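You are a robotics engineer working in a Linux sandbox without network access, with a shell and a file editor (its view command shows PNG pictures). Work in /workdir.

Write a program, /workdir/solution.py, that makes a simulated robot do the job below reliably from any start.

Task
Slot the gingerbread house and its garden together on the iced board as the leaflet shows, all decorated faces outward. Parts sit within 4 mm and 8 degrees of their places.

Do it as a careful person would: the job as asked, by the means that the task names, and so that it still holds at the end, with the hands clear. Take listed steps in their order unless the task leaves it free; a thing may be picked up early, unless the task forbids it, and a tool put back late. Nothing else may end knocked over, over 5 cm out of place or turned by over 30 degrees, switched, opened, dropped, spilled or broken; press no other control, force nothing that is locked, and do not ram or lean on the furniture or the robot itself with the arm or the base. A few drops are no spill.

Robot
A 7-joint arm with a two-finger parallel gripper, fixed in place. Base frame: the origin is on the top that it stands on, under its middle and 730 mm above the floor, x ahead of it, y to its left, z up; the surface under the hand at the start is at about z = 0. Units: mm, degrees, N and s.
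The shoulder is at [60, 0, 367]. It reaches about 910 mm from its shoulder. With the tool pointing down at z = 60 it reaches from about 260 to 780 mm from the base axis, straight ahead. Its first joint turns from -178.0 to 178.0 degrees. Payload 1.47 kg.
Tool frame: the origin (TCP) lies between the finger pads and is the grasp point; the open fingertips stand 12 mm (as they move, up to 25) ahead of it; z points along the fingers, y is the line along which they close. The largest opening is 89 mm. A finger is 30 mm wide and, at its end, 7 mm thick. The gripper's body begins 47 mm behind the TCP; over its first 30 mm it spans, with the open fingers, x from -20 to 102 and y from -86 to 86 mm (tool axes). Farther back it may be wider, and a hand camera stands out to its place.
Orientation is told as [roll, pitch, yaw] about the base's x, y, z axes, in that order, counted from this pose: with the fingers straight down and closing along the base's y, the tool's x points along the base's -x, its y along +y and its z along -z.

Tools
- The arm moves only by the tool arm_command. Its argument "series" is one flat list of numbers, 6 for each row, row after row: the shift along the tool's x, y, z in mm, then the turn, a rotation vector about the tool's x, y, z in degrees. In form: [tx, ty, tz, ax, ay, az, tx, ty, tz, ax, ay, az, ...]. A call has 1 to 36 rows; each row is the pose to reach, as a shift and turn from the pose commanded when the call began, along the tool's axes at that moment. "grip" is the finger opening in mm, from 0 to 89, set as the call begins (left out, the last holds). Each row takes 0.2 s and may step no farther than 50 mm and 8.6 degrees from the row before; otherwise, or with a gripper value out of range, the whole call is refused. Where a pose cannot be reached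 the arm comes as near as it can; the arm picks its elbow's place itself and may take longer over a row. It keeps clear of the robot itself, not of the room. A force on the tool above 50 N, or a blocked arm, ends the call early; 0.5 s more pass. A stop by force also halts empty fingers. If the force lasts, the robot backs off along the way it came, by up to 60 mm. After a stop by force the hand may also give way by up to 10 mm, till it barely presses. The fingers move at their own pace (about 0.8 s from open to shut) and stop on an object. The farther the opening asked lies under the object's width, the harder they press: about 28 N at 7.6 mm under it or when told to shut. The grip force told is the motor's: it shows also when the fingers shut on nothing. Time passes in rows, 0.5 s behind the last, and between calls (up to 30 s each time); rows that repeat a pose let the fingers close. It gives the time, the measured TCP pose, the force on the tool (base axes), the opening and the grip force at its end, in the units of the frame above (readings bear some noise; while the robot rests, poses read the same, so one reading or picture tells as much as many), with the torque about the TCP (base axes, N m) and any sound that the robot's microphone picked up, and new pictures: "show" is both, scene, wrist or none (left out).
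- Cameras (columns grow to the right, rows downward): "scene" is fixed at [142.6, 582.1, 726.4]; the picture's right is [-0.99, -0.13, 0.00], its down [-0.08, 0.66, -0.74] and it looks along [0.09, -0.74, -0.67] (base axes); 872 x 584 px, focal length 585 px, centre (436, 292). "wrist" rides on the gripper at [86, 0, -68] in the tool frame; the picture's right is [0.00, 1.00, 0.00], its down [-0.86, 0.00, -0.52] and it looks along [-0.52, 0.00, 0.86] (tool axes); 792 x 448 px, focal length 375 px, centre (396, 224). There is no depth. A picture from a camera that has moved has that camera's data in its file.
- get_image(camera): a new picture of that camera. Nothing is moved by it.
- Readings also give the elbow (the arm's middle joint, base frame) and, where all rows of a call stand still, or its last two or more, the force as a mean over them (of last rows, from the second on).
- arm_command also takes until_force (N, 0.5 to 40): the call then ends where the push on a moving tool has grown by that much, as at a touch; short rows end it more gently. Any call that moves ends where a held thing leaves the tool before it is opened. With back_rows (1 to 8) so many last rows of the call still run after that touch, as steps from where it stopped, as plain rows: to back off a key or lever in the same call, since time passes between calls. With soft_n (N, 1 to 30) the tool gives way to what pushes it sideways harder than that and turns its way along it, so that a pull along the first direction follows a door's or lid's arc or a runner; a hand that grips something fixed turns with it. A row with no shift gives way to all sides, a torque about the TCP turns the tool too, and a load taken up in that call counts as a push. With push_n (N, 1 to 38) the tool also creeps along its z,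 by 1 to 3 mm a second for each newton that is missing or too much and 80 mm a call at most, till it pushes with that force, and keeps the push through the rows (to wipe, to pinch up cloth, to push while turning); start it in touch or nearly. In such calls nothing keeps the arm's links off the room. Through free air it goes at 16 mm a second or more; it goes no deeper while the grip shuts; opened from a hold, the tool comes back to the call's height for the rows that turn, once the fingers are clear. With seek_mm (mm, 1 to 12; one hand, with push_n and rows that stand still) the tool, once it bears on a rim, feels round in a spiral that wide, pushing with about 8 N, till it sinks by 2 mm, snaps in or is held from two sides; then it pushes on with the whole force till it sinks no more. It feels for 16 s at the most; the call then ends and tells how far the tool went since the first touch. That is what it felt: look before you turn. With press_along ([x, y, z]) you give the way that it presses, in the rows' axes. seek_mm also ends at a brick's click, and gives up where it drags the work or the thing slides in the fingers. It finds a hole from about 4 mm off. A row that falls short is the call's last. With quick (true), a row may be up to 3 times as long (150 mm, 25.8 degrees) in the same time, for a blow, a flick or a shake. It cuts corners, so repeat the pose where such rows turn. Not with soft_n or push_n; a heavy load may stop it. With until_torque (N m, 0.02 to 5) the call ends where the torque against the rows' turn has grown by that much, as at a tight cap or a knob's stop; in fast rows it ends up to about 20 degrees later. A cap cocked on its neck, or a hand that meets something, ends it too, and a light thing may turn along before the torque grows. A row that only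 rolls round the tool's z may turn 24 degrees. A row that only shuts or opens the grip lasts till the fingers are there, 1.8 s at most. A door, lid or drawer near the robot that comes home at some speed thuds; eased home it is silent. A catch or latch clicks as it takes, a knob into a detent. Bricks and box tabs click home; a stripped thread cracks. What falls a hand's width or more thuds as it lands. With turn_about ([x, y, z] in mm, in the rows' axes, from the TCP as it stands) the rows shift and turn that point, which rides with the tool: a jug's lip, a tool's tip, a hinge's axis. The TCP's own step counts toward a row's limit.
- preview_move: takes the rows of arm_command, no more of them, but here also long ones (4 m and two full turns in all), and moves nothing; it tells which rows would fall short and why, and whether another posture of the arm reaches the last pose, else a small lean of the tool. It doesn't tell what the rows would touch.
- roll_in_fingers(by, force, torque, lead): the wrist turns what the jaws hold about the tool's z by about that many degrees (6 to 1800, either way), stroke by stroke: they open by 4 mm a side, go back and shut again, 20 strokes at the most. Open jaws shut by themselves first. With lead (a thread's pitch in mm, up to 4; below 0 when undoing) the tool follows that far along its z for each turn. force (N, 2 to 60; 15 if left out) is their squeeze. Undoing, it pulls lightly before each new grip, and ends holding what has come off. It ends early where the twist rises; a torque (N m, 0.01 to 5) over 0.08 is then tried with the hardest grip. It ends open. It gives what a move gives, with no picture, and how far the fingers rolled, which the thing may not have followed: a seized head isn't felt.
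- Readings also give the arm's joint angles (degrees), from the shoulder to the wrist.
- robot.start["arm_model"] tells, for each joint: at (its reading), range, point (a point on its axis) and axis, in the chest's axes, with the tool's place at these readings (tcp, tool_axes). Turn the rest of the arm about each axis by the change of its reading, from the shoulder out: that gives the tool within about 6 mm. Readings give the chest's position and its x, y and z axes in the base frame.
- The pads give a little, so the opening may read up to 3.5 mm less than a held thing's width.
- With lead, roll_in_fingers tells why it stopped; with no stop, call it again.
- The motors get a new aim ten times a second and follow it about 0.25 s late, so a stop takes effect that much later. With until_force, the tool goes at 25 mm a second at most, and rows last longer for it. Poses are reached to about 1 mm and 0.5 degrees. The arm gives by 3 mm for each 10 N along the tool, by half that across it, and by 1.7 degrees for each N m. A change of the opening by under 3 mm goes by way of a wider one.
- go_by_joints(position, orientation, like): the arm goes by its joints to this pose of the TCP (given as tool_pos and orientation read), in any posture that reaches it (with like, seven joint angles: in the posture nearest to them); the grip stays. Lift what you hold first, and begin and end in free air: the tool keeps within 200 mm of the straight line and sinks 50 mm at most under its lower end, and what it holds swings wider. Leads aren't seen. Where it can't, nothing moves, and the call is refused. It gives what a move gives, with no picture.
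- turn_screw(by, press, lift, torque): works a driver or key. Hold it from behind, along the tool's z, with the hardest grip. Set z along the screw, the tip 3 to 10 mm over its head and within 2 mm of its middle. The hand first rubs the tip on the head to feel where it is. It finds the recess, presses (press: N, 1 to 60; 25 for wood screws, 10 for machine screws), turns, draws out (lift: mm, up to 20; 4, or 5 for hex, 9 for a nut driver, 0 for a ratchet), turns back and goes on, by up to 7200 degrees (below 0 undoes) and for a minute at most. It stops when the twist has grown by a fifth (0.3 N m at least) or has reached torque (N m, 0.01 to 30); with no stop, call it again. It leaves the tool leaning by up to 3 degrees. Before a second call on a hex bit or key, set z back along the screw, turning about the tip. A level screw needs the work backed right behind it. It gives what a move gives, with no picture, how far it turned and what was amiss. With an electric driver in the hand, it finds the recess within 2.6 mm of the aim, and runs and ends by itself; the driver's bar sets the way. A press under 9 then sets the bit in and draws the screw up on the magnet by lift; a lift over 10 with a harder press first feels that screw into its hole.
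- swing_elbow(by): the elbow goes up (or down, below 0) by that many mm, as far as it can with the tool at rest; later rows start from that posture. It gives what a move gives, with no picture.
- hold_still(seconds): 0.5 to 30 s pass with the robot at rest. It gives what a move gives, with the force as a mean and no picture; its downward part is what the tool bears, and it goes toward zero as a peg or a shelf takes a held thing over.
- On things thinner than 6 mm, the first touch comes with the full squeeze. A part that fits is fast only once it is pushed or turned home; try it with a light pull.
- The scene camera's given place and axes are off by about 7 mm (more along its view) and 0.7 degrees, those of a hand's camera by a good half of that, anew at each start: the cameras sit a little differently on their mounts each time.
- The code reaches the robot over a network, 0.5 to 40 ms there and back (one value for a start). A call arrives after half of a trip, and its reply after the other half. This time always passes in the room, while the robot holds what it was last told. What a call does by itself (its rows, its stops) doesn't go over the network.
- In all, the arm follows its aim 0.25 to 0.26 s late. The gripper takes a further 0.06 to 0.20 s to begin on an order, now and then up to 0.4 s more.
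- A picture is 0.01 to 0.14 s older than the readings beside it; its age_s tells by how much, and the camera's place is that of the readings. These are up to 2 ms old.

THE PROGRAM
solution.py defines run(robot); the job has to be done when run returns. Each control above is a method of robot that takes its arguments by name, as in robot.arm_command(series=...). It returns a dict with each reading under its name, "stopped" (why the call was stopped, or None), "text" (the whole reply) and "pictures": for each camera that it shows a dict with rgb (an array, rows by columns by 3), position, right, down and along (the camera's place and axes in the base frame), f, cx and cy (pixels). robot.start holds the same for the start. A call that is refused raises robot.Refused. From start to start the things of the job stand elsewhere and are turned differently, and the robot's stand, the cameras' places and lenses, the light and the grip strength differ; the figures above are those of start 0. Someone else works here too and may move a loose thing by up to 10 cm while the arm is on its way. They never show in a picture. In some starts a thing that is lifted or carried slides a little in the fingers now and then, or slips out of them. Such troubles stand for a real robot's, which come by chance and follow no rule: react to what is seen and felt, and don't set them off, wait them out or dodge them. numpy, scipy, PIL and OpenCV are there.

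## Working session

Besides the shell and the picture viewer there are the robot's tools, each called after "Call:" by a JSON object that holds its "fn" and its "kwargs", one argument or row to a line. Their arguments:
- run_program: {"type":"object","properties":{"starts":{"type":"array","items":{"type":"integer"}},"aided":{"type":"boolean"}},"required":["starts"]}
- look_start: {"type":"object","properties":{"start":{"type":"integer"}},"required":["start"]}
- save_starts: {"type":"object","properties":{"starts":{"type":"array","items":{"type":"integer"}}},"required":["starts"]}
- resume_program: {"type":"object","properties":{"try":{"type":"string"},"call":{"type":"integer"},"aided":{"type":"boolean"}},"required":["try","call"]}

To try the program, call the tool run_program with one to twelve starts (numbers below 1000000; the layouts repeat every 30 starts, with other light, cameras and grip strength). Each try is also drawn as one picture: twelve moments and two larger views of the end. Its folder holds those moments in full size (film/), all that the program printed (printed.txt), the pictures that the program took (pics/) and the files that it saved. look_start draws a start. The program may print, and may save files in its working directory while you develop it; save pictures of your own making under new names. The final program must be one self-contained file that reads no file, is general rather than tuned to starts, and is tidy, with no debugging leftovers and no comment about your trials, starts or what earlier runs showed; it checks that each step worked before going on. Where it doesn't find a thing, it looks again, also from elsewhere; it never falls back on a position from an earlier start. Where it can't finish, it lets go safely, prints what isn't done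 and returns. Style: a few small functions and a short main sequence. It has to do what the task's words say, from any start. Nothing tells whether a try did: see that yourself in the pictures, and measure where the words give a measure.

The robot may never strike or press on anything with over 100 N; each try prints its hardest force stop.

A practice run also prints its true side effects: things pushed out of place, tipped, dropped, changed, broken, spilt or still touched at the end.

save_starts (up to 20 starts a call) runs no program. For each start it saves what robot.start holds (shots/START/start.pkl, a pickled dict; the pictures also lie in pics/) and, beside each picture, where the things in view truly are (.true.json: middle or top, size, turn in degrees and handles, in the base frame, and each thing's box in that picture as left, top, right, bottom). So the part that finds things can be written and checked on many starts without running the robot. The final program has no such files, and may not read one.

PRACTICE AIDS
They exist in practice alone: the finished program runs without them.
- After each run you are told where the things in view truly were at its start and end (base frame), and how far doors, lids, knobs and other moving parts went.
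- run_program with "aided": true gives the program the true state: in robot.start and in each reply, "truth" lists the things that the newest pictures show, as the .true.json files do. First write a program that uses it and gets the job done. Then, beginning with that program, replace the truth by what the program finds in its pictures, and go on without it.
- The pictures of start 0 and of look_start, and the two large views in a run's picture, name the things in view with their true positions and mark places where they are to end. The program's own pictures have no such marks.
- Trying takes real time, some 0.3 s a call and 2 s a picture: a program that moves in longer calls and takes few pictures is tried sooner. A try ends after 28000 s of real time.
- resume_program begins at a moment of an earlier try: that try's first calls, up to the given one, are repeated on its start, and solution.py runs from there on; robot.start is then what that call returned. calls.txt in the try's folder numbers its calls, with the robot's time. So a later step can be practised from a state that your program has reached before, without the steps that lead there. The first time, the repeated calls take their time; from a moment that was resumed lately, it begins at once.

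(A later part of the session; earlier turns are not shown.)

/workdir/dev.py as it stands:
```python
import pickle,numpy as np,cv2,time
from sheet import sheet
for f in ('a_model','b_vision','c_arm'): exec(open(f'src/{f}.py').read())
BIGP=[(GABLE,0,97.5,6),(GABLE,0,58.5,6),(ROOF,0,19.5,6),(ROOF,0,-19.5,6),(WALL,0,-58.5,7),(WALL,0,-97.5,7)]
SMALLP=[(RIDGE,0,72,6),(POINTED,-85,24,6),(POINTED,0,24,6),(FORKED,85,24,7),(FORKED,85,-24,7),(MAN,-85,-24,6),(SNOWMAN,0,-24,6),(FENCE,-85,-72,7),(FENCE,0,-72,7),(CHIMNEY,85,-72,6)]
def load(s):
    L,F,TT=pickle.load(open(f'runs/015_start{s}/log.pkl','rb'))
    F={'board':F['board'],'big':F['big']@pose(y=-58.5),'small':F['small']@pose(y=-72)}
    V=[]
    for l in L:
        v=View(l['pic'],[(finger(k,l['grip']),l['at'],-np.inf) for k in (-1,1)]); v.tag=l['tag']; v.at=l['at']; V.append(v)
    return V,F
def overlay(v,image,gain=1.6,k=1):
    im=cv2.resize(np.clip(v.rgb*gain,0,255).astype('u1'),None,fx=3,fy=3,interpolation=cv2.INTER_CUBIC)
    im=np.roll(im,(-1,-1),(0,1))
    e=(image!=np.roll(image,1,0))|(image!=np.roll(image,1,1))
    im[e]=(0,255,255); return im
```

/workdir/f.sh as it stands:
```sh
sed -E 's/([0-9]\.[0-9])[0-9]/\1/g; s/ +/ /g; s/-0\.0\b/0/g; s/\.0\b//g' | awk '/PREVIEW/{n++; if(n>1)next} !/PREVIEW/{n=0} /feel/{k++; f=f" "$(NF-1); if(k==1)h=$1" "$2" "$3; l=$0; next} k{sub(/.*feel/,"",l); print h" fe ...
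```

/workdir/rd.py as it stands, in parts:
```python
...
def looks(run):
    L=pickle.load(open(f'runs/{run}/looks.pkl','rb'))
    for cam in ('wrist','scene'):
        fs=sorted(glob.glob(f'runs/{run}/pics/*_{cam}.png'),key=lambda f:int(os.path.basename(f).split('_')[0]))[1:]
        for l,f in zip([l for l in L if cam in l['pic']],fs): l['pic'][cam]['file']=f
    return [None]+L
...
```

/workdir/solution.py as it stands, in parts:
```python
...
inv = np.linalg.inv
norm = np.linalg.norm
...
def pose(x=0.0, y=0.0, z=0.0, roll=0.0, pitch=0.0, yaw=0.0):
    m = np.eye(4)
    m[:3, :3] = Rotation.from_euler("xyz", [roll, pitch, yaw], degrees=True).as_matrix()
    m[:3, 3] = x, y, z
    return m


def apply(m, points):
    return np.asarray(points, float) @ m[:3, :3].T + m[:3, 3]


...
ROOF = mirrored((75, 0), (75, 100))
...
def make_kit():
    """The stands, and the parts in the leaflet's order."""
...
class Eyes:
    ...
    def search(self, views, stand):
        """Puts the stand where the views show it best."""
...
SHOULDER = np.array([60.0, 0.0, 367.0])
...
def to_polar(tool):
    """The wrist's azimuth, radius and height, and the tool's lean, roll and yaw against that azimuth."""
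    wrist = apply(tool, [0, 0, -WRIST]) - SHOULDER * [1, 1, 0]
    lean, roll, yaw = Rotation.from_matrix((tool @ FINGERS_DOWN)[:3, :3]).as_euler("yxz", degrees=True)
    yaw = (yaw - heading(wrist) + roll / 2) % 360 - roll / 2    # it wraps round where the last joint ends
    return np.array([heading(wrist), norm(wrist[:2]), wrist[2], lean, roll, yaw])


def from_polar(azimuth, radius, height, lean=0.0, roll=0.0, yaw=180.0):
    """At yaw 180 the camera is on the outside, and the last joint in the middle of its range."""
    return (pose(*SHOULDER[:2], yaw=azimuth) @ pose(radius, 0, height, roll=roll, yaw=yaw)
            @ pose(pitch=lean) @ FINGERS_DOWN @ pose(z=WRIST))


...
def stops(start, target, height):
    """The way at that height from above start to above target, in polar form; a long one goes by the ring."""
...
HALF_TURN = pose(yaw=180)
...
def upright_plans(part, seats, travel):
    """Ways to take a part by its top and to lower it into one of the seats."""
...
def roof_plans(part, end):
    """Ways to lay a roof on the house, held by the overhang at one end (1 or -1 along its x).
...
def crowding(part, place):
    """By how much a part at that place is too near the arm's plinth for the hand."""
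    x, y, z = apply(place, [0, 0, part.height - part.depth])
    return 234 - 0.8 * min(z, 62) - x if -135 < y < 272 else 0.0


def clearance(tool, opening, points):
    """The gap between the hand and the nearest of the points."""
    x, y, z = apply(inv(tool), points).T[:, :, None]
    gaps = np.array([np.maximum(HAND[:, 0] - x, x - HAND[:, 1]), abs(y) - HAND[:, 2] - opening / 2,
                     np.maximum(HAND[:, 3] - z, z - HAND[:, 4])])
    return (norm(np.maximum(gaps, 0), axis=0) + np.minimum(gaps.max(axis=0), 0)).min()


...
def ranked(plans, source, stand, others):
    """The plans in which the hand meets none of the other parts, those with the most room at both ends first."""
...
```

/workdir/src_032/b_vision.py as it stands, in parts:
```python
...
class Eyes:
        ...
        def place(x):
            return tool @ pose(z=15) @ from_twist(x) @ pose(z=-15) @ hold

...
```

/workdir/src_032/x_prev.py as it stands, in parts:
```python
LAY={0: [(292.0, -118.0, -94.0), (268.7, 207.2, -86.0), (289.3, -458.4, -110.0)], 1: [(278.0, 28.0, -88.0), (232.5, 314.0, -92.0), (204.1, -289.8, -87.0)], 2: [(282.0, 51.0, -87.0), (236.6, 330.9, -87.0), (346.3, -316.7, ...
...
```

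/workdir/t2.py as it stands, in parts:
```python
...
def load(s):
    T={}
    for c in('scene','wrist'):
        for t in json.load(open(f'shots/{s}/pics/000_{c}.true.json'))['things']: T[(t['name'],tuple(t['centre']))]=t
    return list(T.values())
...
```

```bash
cd /workdir; tail -32 runs/036_start86/log.txt | sh f.sh 400; echo; tail -60 runs/036_start85/log.txt | sh f.sh 220 | tail -45
```

```text
 322.2 c217 #23 sight board 0.9 [-0.4 -0.5 0]
 322.2 c217 #23 held true[-0.5 -0.5 0.4] yaw -1 tilt 0 3.1
335.1 c221 #23 feel x1: 40 last [0 0] 40 42
 339.2 c225 #24 placed true[0.1 -0.3 0] yaw -1 tilt 0 True
 344.4 c231 #24 right roof plan 0 lean [33 0]
 352.6 c237 #25 sight large rack 0.9 [-0.2 0 0]
 352.6 c237 #25 there true[-0.2 0.9 0] yaw -0 tilt 0
 357.9 c240 #25 pinch 7.8/0.6 8.3/0 7.9/0 8/3.5 7.9/0 8/0.3 7.9/0 7.9/4.1 7.9/2.9 7.9/0.6 8.3/0 7.8/2.3 7.7/0.7 8.1/0 8.1/4.4
 384.9 c269 #25 grasp [-0.6 -0.3 1.7 0 -0.1 0] 4.4
 386.3 c270 #26 shift true[0.5 0.3 0] yaw -0 tilt 1
 413.6 c279 #27 sight board 0.7 [0.1 1 0]
 413.6 c279 #27 held true[-0.1 0.4 0.6] yaw -1 tilt 60 4.5
 413.6 c280 #27 droop true[-0.1 0.4 1.7] yaw -1 tilt 60 -0.8
 424.3 c287 #28 hook true[0.2 -0.4 -2.6] yaw 1 tilt 51 True 4.1 4.1
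427.7 c289 #28 feel x4: 8 7 7 26 last [0.7 0.6] 26 30
 448.3 c303 #29 placed true[0.2 -0.4 -0.5] yaw -1 tilt 45 True
 456.8 c309 #29 left roof plan 0 lean [33 0]
 465.3 c315 #30 sight large rack 0.9 [0 -0.2 0]
 465.3 c315 #30 there true[-1.1 1.1 0] yaw -0 tilt 0
 470.4 c318 #30 pinch 9.6/0.1 9.3/0.1 8.9/0.1 8.2/0.6 8/0.8 8/0.1 7.9/1.5 7.8/0.2 7.7/0.1 8.1/4.1 8.2/2.5 7.9/0.1 7.9/2.5 8.1/0.1 7.9/0.1 8.1/0.1 7.8/3.4 8.1/0.1 8.2/0.2 7.9/2.8 7.8/2.6 8.4/0.3 7.8/0.1 8.1/4.9
 516.2 c365 #30 grasp [-0.6 0.1 0.2 0 -0.1 0] 4.9
 517.7 c366 #31 shift true[0.9 -0.1 0] yaw -0 tilt 0
 534.8 c372 #31 HEARD heard: crash
 543.8 c377 #32 sight large rack 0 [0 0 0]
 550.1 c382 #33 find again large rack 0.9 [-0.5 0.1 0]
 560.7 c388 #34 sight large rack 0 [0 0 0]
 567.1 c393 #35 find again large rack 0.9 [-0.1 0.4 0]
 577.8 c399 #36 sight large rack 0 [0 0 0]
 584.2 c404 #37 find again large rack 0.9 [0.1 -0.4 0]

1329.4 c1053 #49 feel x4: 7 7 8 21 last [0.7 0.6] 21 23
1346.4 c1066 #50 placed true[0.6 -0.6 0.5] yaw 0 tilt 0 True
1351.4 c1072 #50 left pointed tree plan 0 lean [0 0]
1355.1 c1075 #50 REFUSED go_by_joints it found no way there; nothing moved
1358.3 c1078 #51 sight small rack 0.9 [-0.9 0.1 0.1]
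1358.3 c1078 #51 there true[0 -0.7 0] yaw -0 tilt 0
1363.7 c1081 #51 pinch 8.1/0.6 7.9/1.9 8/2.1 8.2/0 7.9/0 8.1/1.2 8/0.2 8.3/0 7.8/1.1 7.9/0.3 7.9/0.2 7.9/4
1386.7 c1104 #51 grasp [-0.2 0 -0.2 -0.2 0.3 0.1] 4
1396.6 c1111 #52 sight board 0.8 [1.5 -0.5 0.2]
1396.6 c1111 #52 held true[-0.3 0 0.5] yaw 0 tilt 0 3.3
1422.4 c1116 #52 feel x1: 101 last [0 0] 101 104
1426.3 c1120 #53 placed true[0.2 0.8 0] yaw 0 tilt 0 True
1431.2 c1126 #53 right pointed tree plan 0 lean [0 0]
1437.5 c1132 #54 sight small rack 0.9 [0 -0.2 -0.1]
1437.5 c1132 #54 there true[0.4 -1.1 0] yaw 0 tilt 0
1442.7 c1135 #54 pinch 9.5/0 7.9/0.1 8/0.1 8/2.1 7.6/0 7.9/0.2 8.2/3.1
1454.5 c1148 #54 grasp [0.1 0 -0.1 -0.2 0.1 -0.1] 3.1
1463.2 c1155 #55 sight board 0.7 [-0.5 0 0.3]
1463.2 c1155 #55 held true[-0.3 -0.5 0.2] yaw -0 tilt 0 3.5
1488.9 c1160 #55 feel x1: 101 last [0 0] 101 104
1493.1 c1164 #56 placed true[-0.4 0 0] yaw 1 tilt 0 True
1495.7 c1168 #56 left fence plan 0 lean [-10 0]
1502.8 c1174 #57 sight small rack 0.9 [-0.3 0 0.1]
1502.8 c1174 #57 there true[-0.1 -0.3 0] yaw -0 tilt 0
1507.9 c1177 #57 pinch 8/0 7.8/2.6 7.9/0.2 8.1/0 8.5/0.1 8.1/1.6 8/0.7 7.9/0 8/0.1 8.1/2.7 8.1/0.9 7.7/0.1 8/0 7.9/2.6 8.2/0.5 7.9/2 7.8/0.5 7.8/0.1 8/0.1 7.8/2.9
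1546.5 c1216 #57 grasp [-0.2 0 0 0.1 0 0] 2.9
1557.9 c1223 #58 sight board 0.7 [1.2 0.3 -0.5]
1557.9 c1223 #58 held true[-0.7 -0.3 0.4] yaw -0 tilt 0 2.8
1564 c1226 #58 feel x4: 8 8 9 22 last [0.7 0.6] 22 23
1581 c1239 #59 placed true[1.2 -0.1 0] yaw 0 tilt 0 True
1587.2 c1245 #59 right fence plan 0 lean [20 0]
1594.9 c1251 #60 sight small rack 0.9 [0.8 -0.1 0]
1594.9 c1251 #60 there -
1600.5 c1254 #60 pinch 8.1/1 8/2.3 8/0.8 8/0 8/2.3 8/0.7 8/0.1 8/0.1 8.2/1.7 7.8/0.3 7.9/0.6 7.9/0 7.8/2 8.1/0 8.2/0.1 8/0 8.3/2.9
1634.1 c1287 #60 grasp [0 0.2 0.5 0 0 0.1] 2.9
1646 c1294 #61 sight board 0.8 [-0.4 -0.3 0.2]
1646 c1294 #61 held - 2.8
1651.7 c1297 #61 feel x9: 7 7 8 9 6 11 9 8 21 last [1.7 0.4] 21 23
1686.1 c1325 #62 placed - True
1693.6 c1331 #62 gingerbread man plan 0 lean [-15 0]
1700.9 c1336 #62 SHORT arm_command [-94.6 -45.7 25.3 180.5 33.3 31.3 157.9] arm can: row 3 (row 3: the arm would meet the robot's body; short by 9 mm and 0 degrees) joints allow a turn about the tool's z of: [0, -340] ch
1711.7 c1344 #62 gingerbread man plan 0 lean [-15 0]
1718.5 c1349 #62 SHORT arm_command [-94.6 -46.1 25.3 180.4 33.3 31.7 158.2] arm can: row 3 (row 3: the arm would meet the robot's body; short by 10 mm and 0 degrees) joints allow a turn about the tool's z of: [0, -340] c
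1729.4 c1357 #62 gingerbread man plan 0 lean [-15 0]
1736.1 c1362 #62 SHORT arm_command [-94.6 -45.6 25.6 180.4 33.6 31.2 157.8] arm can: row 3 (row 3: the arm would meet the robot's body; short by 9 mm and 0 degrees) joints allow a turn about the tool's z of: [0, -340] ch
```

View /workdir/runs/036_start86/film.png

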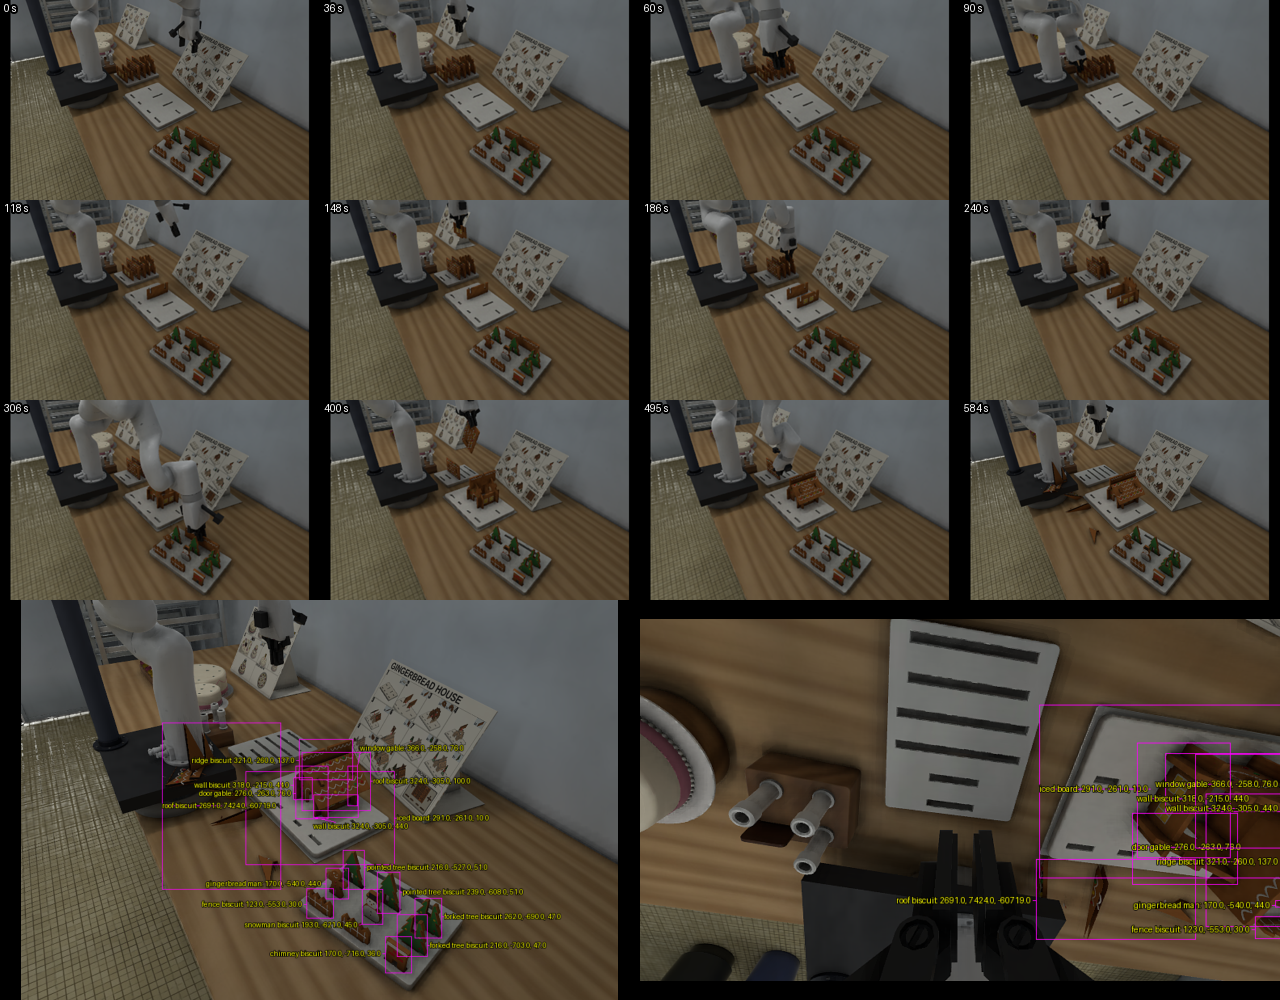

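```bash
cd /workdir && sed -n '364,376p' runs/036_start86/calls.txt | cut -c1-420; ls runs/036_start86 runs/036_start86/film; python3 - <<'E'
import pickle,numpy as np
L=pickle.load(open('runs/036_start86/looks.pkl','rb'))
for i in (24,25,26,29,30,31): print(i,L[i]['q'],L[i]['at'][:3,3])
E
```

```text
364 516.2 s arm_command
365 516.9 s arm_command
366 517.7 s arm_command
367 525.4 s arm_command
368 529.5 s arm_command
369 531.5 s arm_command
370 532.7 s go_by_joints
371 534.8 s go_by_joints
372 536.3 s go_by_joints
373 537.7 s go_by_joints
374 539.8 s go_by_joints
375 542.0 s arm_command
376 543.1 s arm_command
runs/036_start86:
calls.txt
film
film.png
log.txt
looks.pkl
pics
printed.txt
solution.py
states.pkl

runs/036_start86/film:
00_0s.png
01_36s.png
02_60s.png
03_90s.png
04_118s.png
05_148s.png
06_186s.png
07_240s.png
08_306s.png
09_400s.png
10_495s.png
11_584s.png
24 [-6.4, -5.8, -16.0, 152.8, 34.6, 54.3, -142.3] [352.7 -18.7 178. ]
25 [-6.4, 16.7, -12.1, 149.7, 54.4, 42.7, -162.8] [352.7 -18.3  73.1]
26 [26.6, 43.6, -53.5, 119.0, -32.5, 54.7, -154.2] [ 401.4 -339.1  192.5]
29 [-25.0, -11.2, -1.1, 159.1, 34.4, 55.7, -146.0] [313.  -21.9 174.3]
30 [-22.9, 12.3, 0.8, 156.4, 50.4, 39.0, -163.8] [314.1 -21.9  74.4]
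31 [-7.3, -45.5, 6.1, 157.1, -26.6, 66.7, -86.7] [ 320.4 -104.2  336.5]
```

```bash
cd /workdir && cat rd.py t26.py | head -40; cat > t40.py <<'E'
import pickle,numpy as np,sys
from solution import *
np.set_printoptions(precision=0,suppress=True,linewidth=160)
L=pickle.load(open('runs/036_start86/looks.pkl','rb'))
for i,k in ((25,5),(30,6)):
    d=L[i]; stands,parts=make_kit(); roof=parts[k]
    for s,p in zip(stands,d['places']): s.place=p
    source=stands[1].place@roof.seat
    plan=next(roof_plans(roof,1)); hold=d['load']
    end=source@plan.way_out[-1]@inv(hold)
    target=stands[0].place@plan.seat@plan.way_in[0]@inv(hold)
    print('end of way out',to_polar(end),end[:3,3])
    for f in stops(end,target,plan.height):
        T=from_polar(*f); print(f,'tcp',T[:3,3],'roof',apply(T@hold,roof.solid.faces[0]).ravel())
E
python3 t40.py
```

```text
exec(open('dev.py').read())
import glob,os
def looks(run):
    L=pickle.load(open(f'runs/{run}/looks.pkl','rb'))
    for cam in ('wrist','scene'):
        fs=sorted(glob.glob(f'runs/{run}/pics/*_{cam}.png'),key=lambda f:int(os.path.basename(f).split('_')[0]))[1:]
        for l,f in zip([l for l in L if cam in l['pic']],fs): l['pic'][cam]['file']=f
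    return [None]+L
def img(l,cam='wrist'): return cv2.imread(l['pic'][cam]['file'])[...,::-1]
def bright(i,g=1.6): return np.clip(i*g,0,255).astype('u1')
import re,collections
exec(open('rd.py').read())
def world(d):
    stands,parts=make_kit()
    for s,p in zip(stands,d['places']): s.place=p
    for p,(k,seat) in zip(parts,d['parts']): p.stand=None if k is None else stands[k]; p.seat=seat
    e=Eyes(stands,parts); e.mount=d['mount']; e.wood=d['wood']
    p=dict(d['pic']['wrist']); p['rgb']=img(d)
    return e,View(p,[(finger(k,d['grip']),d['at'],-np.inf) for k in (-1,1)])
def area(e,view,part):
    a=view.render(e.scenery(),e.mount)[::3,::3]; st=part.stand; part.stand=None
    b=view.render(e.scenery(),e.mount)[::3,::3]; part.stand=st
    m=cv2.erode((a!=b).astype('u1'),np.ones((3,3)))>0
    thr=np.where(b==GREY,e.wood-0.1,e.wood+0.2)
    return (view.warmth>thr)[m].mean() if m.sum()>100 else np.nan,m.sum()
if __name__=='__main__':
  P=collections.defaultdict(list); N=collections.defaultdict(list)
  for run in ['032_start%d'%s for s in (30,37,39,44,49)]:
    L=looks(run); k=-1
    for l in open(f'runs/{run}/log.txt'):
        m=re.search(r'#\d+ (.*) plan \d',l)
        if m: name=m.group(1)
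        m=re.search(r'#(\d+)\s+placed',l)
        if not m: continue
        e,view=world(L[int(m.group(1))]); k=[p.name for p in e.parts].index(name); part=e.parts[k]
        if part.stand is not e.stands[0]: continue
        f=lambda p:'%.2f/%.2f(%d)'%(e.agreement([view],p.stand,[(p.solid,p.stand.place@p.seat,p.stand.top)],2.5),*area(e,view,p))
        P[name].append(f(part))
        if k<15:
            q=e.parts[k+1]; q.stand,q.seat=e.stands[0],q.goal; N[q.name].append(f(q))
end of way out [  4. 291. 499. -29.   0. 271.] [ 359. -102.  284.]
[  4. 291. 581. -29.   0. 271.] tcp [ 359. -102.  365.] roof [ 360. -159.  330.  353.  -71.  377.  348.   -1.  244.  354.  -89.  197.]
[  4. 330. 581. -29.   0. 271.] tcp [ 398. -100.  365.] roof [ 399. -157.  330.  392.  -69.  377.  387.    1.  244.  393.  -87.  197.]
[-19. 330. 581. -29.   0. 330.] tcp [ 451. -198.  365.] roof [ 486. -243.  330.  428. -177.  377.  381. -124.  244.  439. -190.  197.]
[-19. 499. 479. -29. -60. 367.] tcp [ 611. -370.  372.] roof [ 660. -414.  358.  582. -356.  381.  489. -453.  315.  567. -512.  292.]
[-19. 499. 479.  21. -60. 367.] tcp [ 402. -338.  365.] roof [ 399. -399.  335.  397. -311.  384.  248. -306.  369.  250. -393.  321.]
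end of way out [  4. 252. 501. -29.   0. 271.] [ 320. -104.  285.]
[  4. 252. 581. -29.   0. 271.] tcp [ 320. -104.  365.] roof [ 320. -162.  329.  314.  -74.  375.  309.   -4.  243.  315.  -92.  196.]
[  4. 330. 581. -29.   0. 271.] tcp [398. -99. 365.] roof [ 399. -157.  329.  392.  -69.  375.  387.    1.  243.  393.  -87.  196.]
[-82. 330. 581. -29.   0. 250.] tcp [ -14. -302.  365.] roof [ -70. -286.  329.   16. -304.  375.   85. -319.  243.   -1. -301.  196.]
[-82. 362. 479. -29. -60. 250.] tcp [  30. -150.  372.] roof [ -20. -105.  357.   58. -163.  381.  151.  -66.  315.   73.   -7.  292.]
[-82. 362. 479.  21. -60. 250.] tcp [ 238. -182.  365.] roof [ 242. -121.  335.  244. -208.  383.  393. -214.  369.  391. -126.  320.]
```

View /workdir/runs/036_start86/film/11_584s.png

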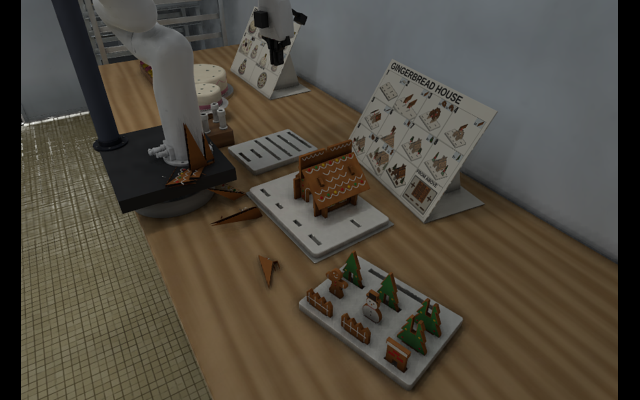

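```bash
cd /workdir && grep -A9 "gingerbread man plan" runs/036_start88/log.txt | sh f.sh 170 | head -24; echo; grep -v -E "sight|pinch|grasp|there" runs/036_start82/log.txt | sh f.sh 170 | tail -62
```

```text
1162.5 c851 #59 gingerbread man plan 0 lean [35 0]
1170 c857 #60 sight small rack 0.9 [-0.7 -0.2 0]
1170 c857 #60 there true[0.7 0.2 0] yaw -0 tilt 1
1170 c858 #60 STOP stopped in row 1: the arm was blocked (arm near the robot's body); the commanded [-0.3 0.4 -1.6]
1171.1 c859 #60 STOP stopped in row 3: the arm was blocked (arm near the robot's body); the commanded [0.3 0.1 -0.6]
1181.8 c867 #60 gingerbread man plan 0 lean [35 0]
1188.8 c873 #61 sight small rack 0.8 [-0.4 0 0]
1188.8 c873 #61 there true[1.1 0.1 0] yaw -0 tilt 1
1194.7 c876 #61 pinch 8.7/0.1 8.2/1 8.1/0 8/2.5 8/0.2 8.1/0 8.2/0.1 8.1/3.5
1208.1 c891 #61 grasp [-0.2 -0.6 0.6 0 0 -0.1] 3.5
1219.4 c898 #62 sight board 0.9 [-1.2 -0.6 0]
1219.4 c898 #62 held true[1.4 0.5 -0.4] yaw -0 tilt 2 4.2
1225.1 c901 #62 feel x3: 8 9 9

1101.1 c814 #42 feel x1: 51 last [0 0] 51 53
1105.2 c818 #43 placed true[1.4 -1 0] yaw -0 tilt 0 True
1105.2 c818 #43 room 21.3 -115
1110.9 c824 #43 board plan 0 lean [-25 10]
1125.9 c830 #44 feel x1: 18 last [0 0] 18 20
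1129.4 c831 #44 pushed 25.3 [-8.4 0.6 3.4] 51.5 4.6
1137.2 c837 #45 find again board 0.9 [-1.8 4.9 1.5]
1137.2 c837 #45 room 8.1 115
1141.1 c841 #45 board plan 0 lean [25 10]
1157.5 c849 #46 feel x2: 10 15 last [-0.4 0.3] 15 20
1164.1 c853 #46 pushed 12.1 [-7 -0.9 0.3] 51.4 4.2
1176 c861 #47 find again board 0.9 [1.5 4.3 -0.8]
1176 c861 #47 room -0.7 -115
1182.1 c867 #47 left forked tree plan 0 lean [0 0]
1210.1 c890 #49 held true[0.5 -0.6 0.2] yaw -0 tilt 0 4
1216 c893 #49 feel x2: 8 21 last [-0.4 0.3] 21 23
1225.9 c900 #50 placed true[0.4 0.4 0.5] yaw -0 tilt 0 True
1230.6 c906 #50 right forked tree plan 0 lean [0 0]
1258.7 c929 #52 held true[0.6 0.3 -0.2] yaw -0 tilt 0 4
1264.5 c932 #52 feel x6: 8 8 8 7 7 20 last [1.2 -0.5] 20 23
1288.6 c951 #53 placed true[2.5 -0.2 0.5] yaw -0 tilt 0 True
1294.2 c957 #53 left pointed tree plan 0 lean [0 0]
1324.9 c980 #55 held true[1.2 0.3 -0.4] yaw -0 tilt 1 3.8
1350.7 c985 #55 feel x1: 101 last [0 0] 101 104
1354.9 c989 #56 placed true[0.5 -1.4 0] yaw -0 tilt 0 True
1359.4 c995 #56 right pointed tree plan 0 lean [0 0]
1385.7 c1015 #58 held true[1.2 -0.9 0.1] yaw 0 tilt 0 2.9
1411.3 c1020 #58 feel x1: 101 last [0 0] 101 104
1415.3 c1024 #59 placed true[0.6 -1 0] yaw 1 tilt 0 True
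1418.3 c1028 #59 left fence plan 0 lean [-10 0]
1453 c1054 #61 held true[0.8 -0.3 -0.5] yaw 0 tilt 0 4.4
1458.9 c1057 #61 feel x2: 7 21 last [-0.4 0.3] 21 23
1468.9 c1064 #62 placed true[-0.1 0 0] yaw -0 tilt 0 True
1474.4 c1069 #62 PREVIEW 24 (row 23: the arm would meet the robot's body; short by 22 mm and 0 degr
1474.4 c1071 #62 right fence plan 1 lean [25 0]
1519.8 c1102 #64 held - 3.5
1525.6 c1105 #64 feel x22: 7 8 8 7 11 7 8 8 8 11 8 9 10 11 14 10 16 14 17 15 11 21 last [-2.2 0.3] 21 23
1606.6 c1172 #65 placed - True
1613.9 c1178 #65 PREVIEW 17 (row 16: joint 2, 4 at its end (1 is at the shoulder); short by 86 mm and
1616.9 c1213 #65 small rack plan 0 lean [-25 -10]
1632.4 c1221 #66 feel x1: 19 last [0 0] 19 20
1634.3 c1222 #66 pushed 12 [-2.3 -0.5 1] 50.2 1
1641.4 c1228 #67 find again small rack 0.9 [0 1.1 -0.8]
1646.4 c1234 #67 PREVIEW 17 (row 16: joint 2, 4 at its end (1 is at the shoulder); short by 71 mm and
1649.4 c1269 #67 small rack plan 0 lean [-25 -10]
1664.5 c1277 #68 feel x1: 19 last [0 0] 19 20
1666.4 c1278 #68 pushed 12 [-1.5 0.1 -0.4] 49.9 0.5
1673.7 c1284 #69 find again small rack 0.9 [-0.4 1 -0.2]
1678.6 c1290 #69 PREVIEW 18 (row 17: joint 4 at its end (1 is at the shoulder); short by 60 mm and 0.
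1681.3 c1319 #69 small rack plan 0 lean [25 10]
1698.5 c1327 #70 feel x1: 19 last [0 0] 19 20
1700.5 c1328 #70 pushed 12 [-1.5 -0.2 1.5] 49.8 1.2
1713.7 c1336 #71 find again small rack 0.9 [0.1 1.8 0]
1718.7 c1342 #71 gingerbread man plan 0 lean [5 0]
1759.7 c1375 #73 held true[1.9 0.4 0.6] yaw -0 tilt 2 3.1
1768 c1378 #73 feel x1: 21 last [0 0] 21 23
1772.2 c1382 #74 placed true[1.9 -0.9 0] yaw -0 tilt 0 True
1778.8 c1388 #74 snowman plan 0 lean [50 0]
1821.7 c1422 #76 held true[1.8 -0.4 0.1] yaw -0 tilt 3 4.1
1827.8 c1425 #76 feel x23: 8 8 11 10 10 9 9 8 8 7 9 9 10 7 9 7 8 9 7 8 7 8 22 last [-2.5 1.2] 22 23
1911.2 c1495 #77 placed true[1.7 0.3 0] yaw -0 tilt 0 True
1921.8 c1501 #78 find again board 0.8 [0.3 0.3 0.1]
```

```bash
cd /workdir && cat src/x_prev3.py | cut -c1-260; ls runs | grep 035; head -30 runs/035_start0/log.txt | cut -c1-150
```

```text
LAY={0: [(292.0, -118.0, -94.0), (268.7, 207.2, -86.0), (289.3, -458.4, -110.0)], 1: [(278.0, 28.0, -88.0), (232.5, 314.0, -92.0), (204.1, -289.8, -87.0)], 2: [(282.0, 51.0, -87.0), (236.6, 330.9, -87.0), (346.3, -316.7, -79.0)], 3: [(279.0, 40.0, -98.0), (227

def _run(robot):
    b0=Builder(robot); arm=b0.arm
    arm.travel(from_polar(to_polar(arm.at)[0], RING, 647), 400); arm.grip(15)
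    chunk=sorted(LAY,key=lambda s:min(norm(np.array(LAY[s][0][:2])-t['centre'][:2]) for t in robot.start['truth'] if t['name']=='iced board'))[0]%3
    for s in [s for s in LAY if s%3==chunk]:
        b=Builder(robot); b.arm=arm; out=['%2d'%s]
        for st,p in zip(b.stands,LAY[s]): st.place=pose(p[0],p[1],yaw=p[2])
        first=[st.place for st in b.stands]
        ln=lambda plan:to_polar(plan.grasp)[3]*(1 if plan.grasp[1,1]>0 else -1)
        def pick(part,plan):
            b.held=part
            if plan.hooked: out.append('R'+('' if (part.seat@plan.grasp)[0,3]>0 else '(outer)'))
            elif abs(ln(plan))>12 or part.outline is ROOF: out.append('%s%d'%(part.name.split()[-1][:2],ln(plan)))
        def insert(stand,plan): b.held.stand,b.held.seat=stand,plan.seat; b.held=None
        b.pick,b.insert=pick,insert
        last=[None]; stage=b.stage
        def st(stand):
            if stand is not last[0]: stage(stand)
            last[0]=stand
        b.stage=st
        def nudge(stand,x,distance):
            b.stage(stand); plan=b.choose(stand, stand.place, stand, nudge_plans(stand,x,distance))
            if not plan: out.append('NONUDGE'); raise Trouble()
            out.append('[%s%+d %d%s]'%(stand.name[0],np.copysign(distance,x-.1),ln(plan),'+' if plan.grasp[1,1]>0 else '-')); stand.place=stand.place@plan.seat
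        b.nudge=nudge
        for k,part in enumerate(b.parts):
            if k==8:
                with suppress(Trouble): b.make_room(b.parts[12:])
            try: _fit_in(b,part)
            except Trouble: out.append('XX'+part.name); part.stand,part.seat=b.board,part.goal
        print(' '.join(out),'| moved',[int(norm((a-st.place)[:2,3])) for a,st in zip(first,b.stands)])
035_start0
035_start1
035_start2
  11.3 c10 #0 left wall plan 0 lean [5.00 0.00]
  11.3 c12 #0 right wall plan 0 lean [-0.00 0.00]
  11.3 c14 #0 window gable plan 0 lean [-0.00 0.00]
  11.3 c16 #0 door gable plan 0 lean [-0.00 0.00]
  15.7 c21 #0 ridge plan 0 lean [15.00 0.00]
  19.5 c26 #0 right roof plan 0 lean [33.00 0.00]
  19.5 c27 #0   PREVIEW 19 (row 13: the arm would meet the robot's body; short by 32.0 mm and 7.0 degr
  19.5 c29 #0 left roof plan 0 lean [33.00 0.00]
  19.5 c31 #0 left roof plan 0 lean [-0.00 0.00]
  23.3 c36 #0 chimney plan 0 lean [-0.00 0.00]
  23.3 c36 #0 room 0.00 115.00
  23.3 c38 #0 left forked tree plan 0 lean [-0.00 0.00]
  23.3 c40 #0 right forked tree plan 0 lean [-0.00 0.00]
  23.3 c42 #0 left pointed tree plan 0 lean [-0.00 0.00]
  23.3 c44 #0 right pointed tree plan 0 lean [-0.00 0.00]
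  23.3 c46 #0 left fence plan 0 lean [35.00 0.00]
  23.3 c48 #0 right fence plan 0 lean [-0.00 0.00]
  23.3 c50 #0 gingerbread man plan 0 lean [45.00 0.00]
  23.3 c52 #0 snowman plan 0 lean [-10.00 0.00]
  31.1 c57 #0 left wall plan 0 lean [-0.00 0.00]
  31.1 c59 #0 right wall plan 0 lean [-0.00 0.00]
  31.1 c61 #0 window gable plan 0 lean [-0.00 0.00]
  31.1 c63 #0 door gable plan 0 lean [-10.00 0.00]
  35.8 c68 #0 ridge plan 0 lean [-15.00 0.00]
  39.6 c73 #0 right roof plan 0 lean [33.00 0.00]
  39.6 c74 #0   PREVIEW 19 (row 12: the arm would meet the robot's body; short by 59.0 mm and 8.0 degr
  39.6 c76 #0 left roof plan 0 lean [33.00 0.00]
  39.6 c78 #0 left roof plan 0 lean [-0.00 0.00]
  43.6 c83 #0 chimney plan 0 lean [-0.00 0.00]
  43.6 c83 #0 room 22.20 115.00
```

```bash
cd /workdir && cat > t41.py <<'E'
import numpy as np,sys,re
from solution import *
exec(open('src/x_prev.py').readline())
np.set_printoptions(precision=0,suppress=True,linewidth=160)
def near(part,hold,forms):
    out=[]
    for a,b in zip(forms,forms[1:]):
        out.append(min(norm(apply(from_polar(*f)@hold,part.solid.faces[0])[:,:2]-SHOULDER[:2],axis=1).min() for f in np.linspace(a,b,15)))
    return np.array(out)
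for s in LAY:
    stands,parts=make_kit()
    for st,p in zip(stands,LAY[s]): st.place=pose(p[0],p[1],yaw=p[2])
    row=[]
    for k,part in enumerate(parts):
        if k==8:
            while max(crowding(p,stands[0].place@p.goal) for p in parts[12:])>0: stands[0].place=pose(2)@stands[0].place
        source=part.stand.place@part.seat; others=[p for p in parts if p is not part]
        plans=list(roof_plans(part,1)) if part.outline is ROOF else ranked(upright_plans(part,[part.goal]+[part.goal@HALF_TURN]*part.two_faced,part.travel),source,stands[0],others)[:3]
        m=[]
        for plan in plans:
            hold=inv(plan.grasp); end=source@plan.way_out[-1]@plan.grasp; target=stands[0].place@plan.seat@plan.way_in[0]@plan.grasp
            forms=stops(end,target,plan.height); m.append(near(part,hold,forms))
        if part.outline is ROOF: row.append('R%s'%m[0].astype(int))
        elif m and min(x.min() for x in m)<135: row.append('%s:%s'%(part.name.split()[-1][:4],[int(x.min()) for x in m]))
        part.stand,part.seat=stands[0],part.goal
    print(s,*row)
E
python3 t41.py
```

```text
0 R[239 276 345 241] R[201 261  14  16]
1 R[201 201 345 175] R[170 186  16 132]
2 R[213 213 345 179] R[197 198  17 151]
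3 R[199 199 342 169] R[185 169  38 183]
4 R[178 178 333 181] R[171 151 338 327]
5 R[249 249 340 153] R[237 237   6 178]
6 R[181 181 334 190] R[173 151 338 338]
7 R[152 152 324 177] R[151 151 341 340] fenc:[89, 89, 89] man:[130, 130, 130]
8 R[162 162 338 253] R[157 151 336 406]
9 R[187 151 178 145] R[195 152 345 439]
10 R[215 243 343 192] R[176 226  34  36]
11 R[185 185 344 171] R[158 172   7 129]
12 R[165 165 337 184] R[159 152 330 320]
13 R[211 211 337 314] R[203 152 336 477]
14 R[174 174 326 159] R[167 151 339 309]
15 R[192 192 343 197] R[180 151 238 238] fenc:[129, 129, 129]
16 R[167 174 345 188] R[143 162   7 151]
17 R[177 177 329 214] R[170 151 341 386]
18 R[280 280 343 176] R[254 268  25  77] man:[134, 134, 134]
19 R[171 171 340 238] R[164 151 327 343]
20 R[168 168 338 185] R[161 151 321 315]
21 R[284 295 343 232] R[246 284  32  24]
22 R[158 158 340 164] R[153 151 228 228]
23 R[287 287 344 192] R[274 276   9  67] man:[133, 133, 133]
24 R[178 178 338 268] R[171 151 336 425]
25 R[227 227 343 167] R[201 212  28  91]
26 R[287 326 345 359] R[248 307  13  13]
27 R[199 199 344 178] R[167 184  15 118]
28 R[134 174 345 212] R[107 160  29  95]
29 R[185 185 341 235] R[176 151 327 339] fenc:[124, 124, 124]
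```

```bash
cd /workdir && ls shots | tr '\n' ' '; python3 - <<'E'
import glob,json
for s in range(30):
    seen={}
    for f in glob.glob(f'shots/{s}/**/*.true.json',recursive=True):
        T=json.load(open(f)); T=T if isinstance(T,list) else T.get('things',T)
        for t in T:
            if 'biscuit' not in t['name'] and 'gable' not in t['name'] and 'man' not in t['name']: seen[t['name']]=t
    print(s,[(k[:14],[int(x) for x in t.get('centre',t.get('top'))],[int(x) for x in t['size']],int(t['yaw'])) for k,t in seen.items() if k!='iced board'])
E
```

```text
0 1 10 11 12 13 14 15 16 17 18 19 2 20 21 22 23 24 25 26 27 28 29 3 4 5 6 7 8 9 0 []
1 []
2 []
3 []
4 []
5 []
6 []
7 []
8 []
9 []
10 []
11 []
12 []
13 []
14 []
15 []
16 [('gingerbread ho', [560, -52, 133], [420, 193, 265], -89)]
17 []
18 []
19 []
20 []
21 []
22 [('gingerbread ho', [517, 56, 133], [420, 193, 265], -87)]
23 []
24 []
25 []
26 []
27 []
28 []
29 []
```

```bash
cd /workdir && cat > t42.py <<'E'
import numpy as np,sys,re
from solution import *
exec(open('src/x_prev.py').readline())
np.set_printoptions(precision=0,suppress=True,linewidth=160)
leaf=np.array([(x,150+t*185,t*266) for x in np.arange(-300,301,20) for t in np.linspace(0,1,16)])
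def chk(part,hold,forms,pts):
    from scipy.spatial import cKDTree
    tree=cKDTree(pts); col=[];lf=[];hd=[]
    for a,b in zip(forms,forms[1:]):
        Ts=[from_polar(*f) for f in np.linspace(a,b,12)]
        col.append(min(norm(apply(T@hold,part.solid.points)[:,:2]-SHOULDER[:2],axis=1).min() for T in Ts))
        lf.append(min(tree.query(apply(T@hold,part.solid.points))[0].min() for T in Ts))
        hd.append(min(clearance(T,10,pts) for T in Ts))
    return int(min(col)),int(min(lf)),int(min(hd))
for s in LAY:
    stands,parts=make_kit()
    for st,p in zip(stands,LAY[s]): st.place=pose(p[0],p[1],yaw=p[2])
    row=[]; pts=apply(stands[0].place,leaf)
    for part in parts[5:7]:
      for end in (1,-1) if s==28 else (1,):
        for seat in (part.seat,pose(0,19.5,6,yaw=180)):
            source=part.stand.place@seat
            plan=next(roof_plans(part,end*round(seat[0,0])))
            hold=inv(plan.grasp); e=source@plan.way_out[-1]@plan.grasp; target=stands[0].place@plan.seat@plan.way_in[0]@plan.grasp
            row.append(chk(part,hold,stops(e,target,plan.height),pts))
    print(s,*row)
E
python3 t42.py; cat runs/035_start?/printed.txt | sort -n | cut -c1-130 | grep -v cpu
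```

```text
0 (238, 51, 73) (201, 197, 229) (1, 194, 224) (151, 45, 73)
1 (175, 40, 72) (1, 214, 306) (3, 181, 215) (151, 43, 73)
2 (179, 40, 72) (6, 214, 299) (0, 188, 221) (151, 46, 73)
3 (165, 39, 71) (0, 214, 329) (34, 178, 217) (151, 46, 73)
4 (179, 45, 73) (0, 193, 249) (151, 214, 281) (154, 55, 73)
5 (150, 35, 68) (5, 202, 272) (13, 160, 190) (152, 42, 72)
6 (181, 46, 73) (1, 175, 226) (151, 206, 258) (153, 55, 73)
7 (153, 42, 73) (0, 214, 329) (151, 214, 329) (153, 55, 73)
8 (162, 51, 73) (47, 208, 253) (151, 214, 284) (151, 55, 73)
9 (145, 0, 49) (182, 203, 248) (152, 168, 225) (151, 1, 45)
10 (191, 44, 72) (4, 189, 245) (6, 160, 191) (149, 36, 69)
11 (171, 39, 71) (2, 214, 316) (1, 178, 213) (152, 42, 72)
12 (166, 46, 73) (2, 214, 329) (151, 214, 329) (151, 55, 73)
13 (211, 52, 73) (118, 214, 287) (151, 214, 329) (151, 55, 73)
14 (160, 41, 73) (1, 164, 212) (152, 195, 244) (153, 53, 73)
15 (192, 47, 73) (1, 214, 317) (151, 214, 299) (151, 53, 73)
16 (168, 42, 73) (1, 214, 329) (5, 197, 234) (153, 47, 73)
17 (177, 45, 73) (43, 200, 264) (152, 214, 296) (154, 55, 73)
18 (175, 41, 72) (1, 166, 234) (2, 162, 193) (151, 35, 69)
19 (172, 51, 73) (14, 214, 329) (151, 214, 329) (152, 55, 73)
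20 (169, 46, 73) (1, 214, 294) (152, 214, 326) (151, 55, 73)
21 (230, 49, 73) (241, 145, 182) (1, 151, 184) (145, 40, 71)
22 (159, 41, 72) (0, 214, 291) (151, 214, 322) (151, 50, 73)
23 (191, 45, 73) (2, 161, 229) (5, 171, 204) (152, 39, 71)
24 (178, 51, 73) (65, 214, 300) (151, 214, 329) (154, 55, 73)
25 (167, 39, 70) (2, 202, 256) (1, 163, 195) (153, 35, 68)
26 (287, 55, 73) (287, 135, 194) (13, 135, 194) (154, 48, 73)
27 (178, 41, 72) (7, 214, 322) (3, 182, 215) (151, 42, 73)
28 (134, 48, 73) (7, 214, 329) (7, 214, 329) (160, 48, 73) (2, 208, 244) (134, 46, 73) (205, 46, 73) (2, 204, 235)
29 (186, 51, 73) (10, 214, 329) (152, 214, 329) (152, 55, 73)
 0 ri14 R ro0 R fe34 ma-44 | moved [0, 0, 0]
 1 ga-19 ri15 R ro0 R [b-15 -25+] [b+5 24+] fe-14 sn35 | moved [12, 0, 0]
 2 ri15 R ro0 R [b-13 -25+] fe-24 ma-34 sn39 | moved [7, 0, 0]
 3 ri15 R ro0 R [b+26 24+] fe-24 ma-15 sn40 | moved [14, 0, 0]
 4 ri19 R ro-10 R [b+37 34+] [b-7 -25+] fe-14 fe19 | moved [27, 0, 0]
 5 ga-14 ri15 R ro0 R [b+42 24+] fe-19 ma-15 sn35 | moved [24, 0, 0]
 6 ri19 R ro-10 R [b+34 34+] fe-14 fe19 | moved [19, 0, 0]
 7 ri19 R ro0 R [b+43 24+] [s-50 24+] fe24 fe19 ma-39 | moved [24, 0, 31]
 8 ri19 R R [b+23 24+] fe34 fe19 ma-15 | moved [13, 0, 0]
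 9 wa24 wa14 ri19 R ro14 R | moved [0, 0, 0]
10 wa-19 ga14 ri15 R ro0 R [b-35 -25+] fe-24 fe-19 ma-34 sn20 | moved [20, 0, 0]
11 ga29 ri15 R ro-5 R [b-32 -25+] fe25 sn40 | moved [18, 0, 0]
12 ri19 R ro-10 R [b+20 24+] fe-19 fe14 | moved [11, 0, 0]
13 ga24 ga19 ri19 ro0 R R fe-35 [s-30 24+] fe24 | moved [0, 0, 30]
14 ri19 R ro-10 R [b+50 24+] [b-7 -25+] fe-24 fe19 | moved [34, 0, 0]
15 ri19 R ro0 R [s-53 -25+] fe19 fe39 sn49 | moved [0, 0, 34]
16 ri15 R ro-10 R fe20 sn34 | moved [0, 0, 0]
17 ri19 R R fe14 | moved [0, 0, 0]
18 ga19 ri15 R ro0 R [b-21 -25+] fe-19 fe-19 ma-34 sn20 | moved [12, 0, 0]
19 ri19 R ro-10 R fe-34 ma-34 | moved [0, 0, 0]
20 ri19 R ro-10 R [b+24 24+] [b-10 -25+] fe-19 | moved [22, 0, 0]
21 ri19 R ro0 R [b-34 -25+] fe-39 ma-44 | moved [19, 0, 0]
22 ri15 R ro-10 R [b-25 -25+] [b+14 24+] fe30 [s-12 25-] [s-12 25-] [s-12 24+] sn49 | moved [22, 0, 22]
23 ga14 ri15 R ro0 R [b-7 -25+] fe-24 fe-19 ma-44 sn20 | moved [4, 0, 0]
24 ri19 R R [b+15 24+] fe-14 fe19 | moved [8, 0, 0]
25 ga24 ri15 R ro0 R [b-38 -25+] [b+13 24+] fe-19 ma-15 sn30 | moved [29, 0, 0]
26 wa-24 ri-19 R R | moved [0, 0, 0]
27 ga-19 ri15 R ro0 R [b+17 24+] fe-14 fe-19 ma-25 sn25 | moved [10, 0, 0]
28 ri15 ro-10 R(outer) R(outer) fe-14 fe-19 ma-34 sn20 | moved [0, 0, 0]
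29 ri19 R ro0 R fe24 [s-12 24+] [s-12 24+] | moved [0, 0, 15]
```

```bash
cd /workdir && cat > t43.py <<'E'
import numpy as np,glob,pickle,re
from solution import *
exec(open('src/x_prev.py').readline())
np.set_printoptions(precision=0,suppress=True,linewidth=160)
seen={}
for f in glob.glob('runs/*/looks.pkl'):
    s=int(re.search(r'start(\d+)',f).group(1))%30
    try: L=pickle.load(open(f,'rb'))
    except Exception: continue
    for l in L:
        for t in l.get('truth') or []:
            if 'leaflet' in t['name']: seen.setdefault(s,t)
for s,t in sorted(seen.items()):
    b=pose(*LAY[s][0][:2],yaw=LAY[s][0][2]); print(s,LAY[s][0],t['centre'],t['yaw'],'in board frame',apply(inv(b),t['centre']))
s=9
stands,parts=make_kit()
for st,p in zip(stands,LAY[s]): st.place=pose(p[0],p[1],yaw=p[2])
print(LAY[9])
part=parts[5]; source=part.stand.place@part.seat; plan=next(roof_plans(part,1)); hold=inv(plan.grasp); e=source@plan.way_out[-1]@plan.grasp; target=stands[0].place@plan.seat@plan.way_in[0]@plan.grasp
forms=stops(e,target,plan.height)
for a,b in zip(forms,forms[1:]):
    for f in np.linspace(a,b,4): print(f,apply(inv(stands[0].place)@from_polar(*f)@hold,part.solid.faces[0][[0,3]]).ravel())
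E
python3 t43.py
```

```text
16 (292.0, 47.0, -88.0) [560.0, -52.0, 133.0] -89.0 in board frame [108. 264. 133.]
22 (268.0, 123.0, -88.0) [517.0, 56.0, 133.0] -87.0 in board frame [ 76. 247. 133.]
[(445.0, -168.0, 137.0), (698.9, -338.3, 127.0), (308.7, 173.6, 116.0)]
[-28. 677. 557. -29.   0. 155.] [ -82.  -72.  304. -151.  -59.  172.]
[-28. 561. 565. -29.   0. 155.] [ 29. -41. 312. -40. -29. 180.]
[-28. 446. 573. -29.   0. 155.] [141. -11. 321.  72.   1. 188.]
[-28. 330. 581. -29.   0. 155.] [253.  19. 329. 183.  31. 196.]
[-28. 330. 581. -29.   0. 155.] [253.  19. 329. 183.  31. 196.]
[-37. 330. 581. -29.   0. 192.] [239. 158. 329. 172. 136. 196.]
[-46. 330. 581. -29.   0. 230.] [193. 286. 329. 144. 235. 196.]
[-56. 330. 581. -29.   0. 267.] [126. 383. 329. 107. 316. 196.]
[-56. 330. 581. -29.   0. 267.] [126. 383. 329. 107. 316. 196.]
[-56. 385. 547. -29. -20. 267.] [156. 372. 311. 181. 292. 187.]
[-56. 439. 513. -29. -40. 267.] [175. 364. 323. 239. 273. 221.]
[-56. 494. 479. -29. -60. 267.] [175. 361. 357. 267. 262. 291.]
[-56. 494. 479. -29. -60. 267.] [175. 361. 357. 267. 262. 291.]
[-56. 494. 479. -12. -60. 267.] [188. 274. 337. 248. 147. 284.]
[-56. 494. 479.   5. -60. 267.] [177. 184. 329. 201.  40. 294.]
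[-56. 494. 479.  22. -60. 267.] [144. 100. 334. 129. -48. 320.]
```

```bash
cd /workdir && diff <(grep -A12 "^def stops" src_032/c_arm.py) <(grep -A12 "^def stops" src/c_arm.py); grep -E "roof plan" runs/032_start39/log.txt; ls runs/032_start39/film; python3 - <<'E'
import cv2,glob,numpy as np
fs=sorted(glob.glob('runs/032_start39/film/*.png'))
cv2.imwrite('v/a.png',np.hstack([cv2.imread(fs[i]) for i in (0,-1)]))
E
```

```text
 407.6 c275 #39 right roof plan 0 lean [33.00 0.00]
 506.2 c337 #46 left roof plan 0 lean [33.00 0.00]
 506.2 c400 #46 left roof plan 0 lean [33.00 0.00]
 506.2 c402 #46 left roof plan 0 lean [15.00 0.00]
 562.2 c440 #52 left roof plan 0 lean [33.00 0.00]
00_0s.png
01_53s.png
02_89s.png
03_145s.png
04_205s.png
05_328s.png
06_455s.png
07_663s.png
08_776s.png
09_960s.png
10_1121s.png
11_1339s.png
```

View /workdir/v/a.png

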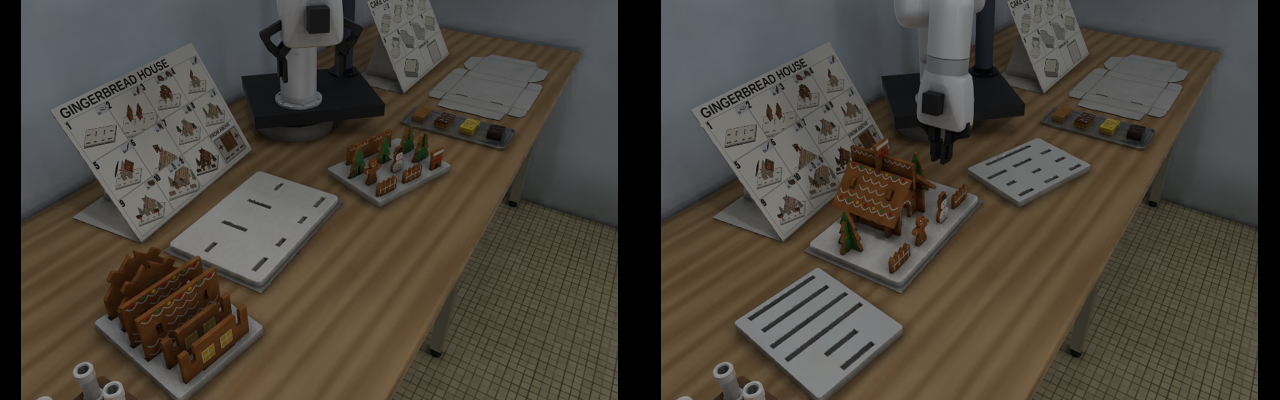

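```bash
cd /workdir && ls shots/9 shots/9/pics; cat shots/9/pics/*scene.json | cut -c1-600
```

```text
shots/9:
pics
start.pkl

shots/9/pics:
000_scene.json
000_scene.png
000_scene.true.json
000_wrist.json
000_wrist.png
000_wrist.true.json
{"position": [444.0, 826.1, 1151.0], "right": [-0.9945, -0.1049, 0.0], "down": [-0.0807, 0.7648, -0.6392], "along": [0.067, -0.6356, -0.7691], "f": 778.4, "cx": 436.0, "cy": 292.0, "age_s": 0.123}
```

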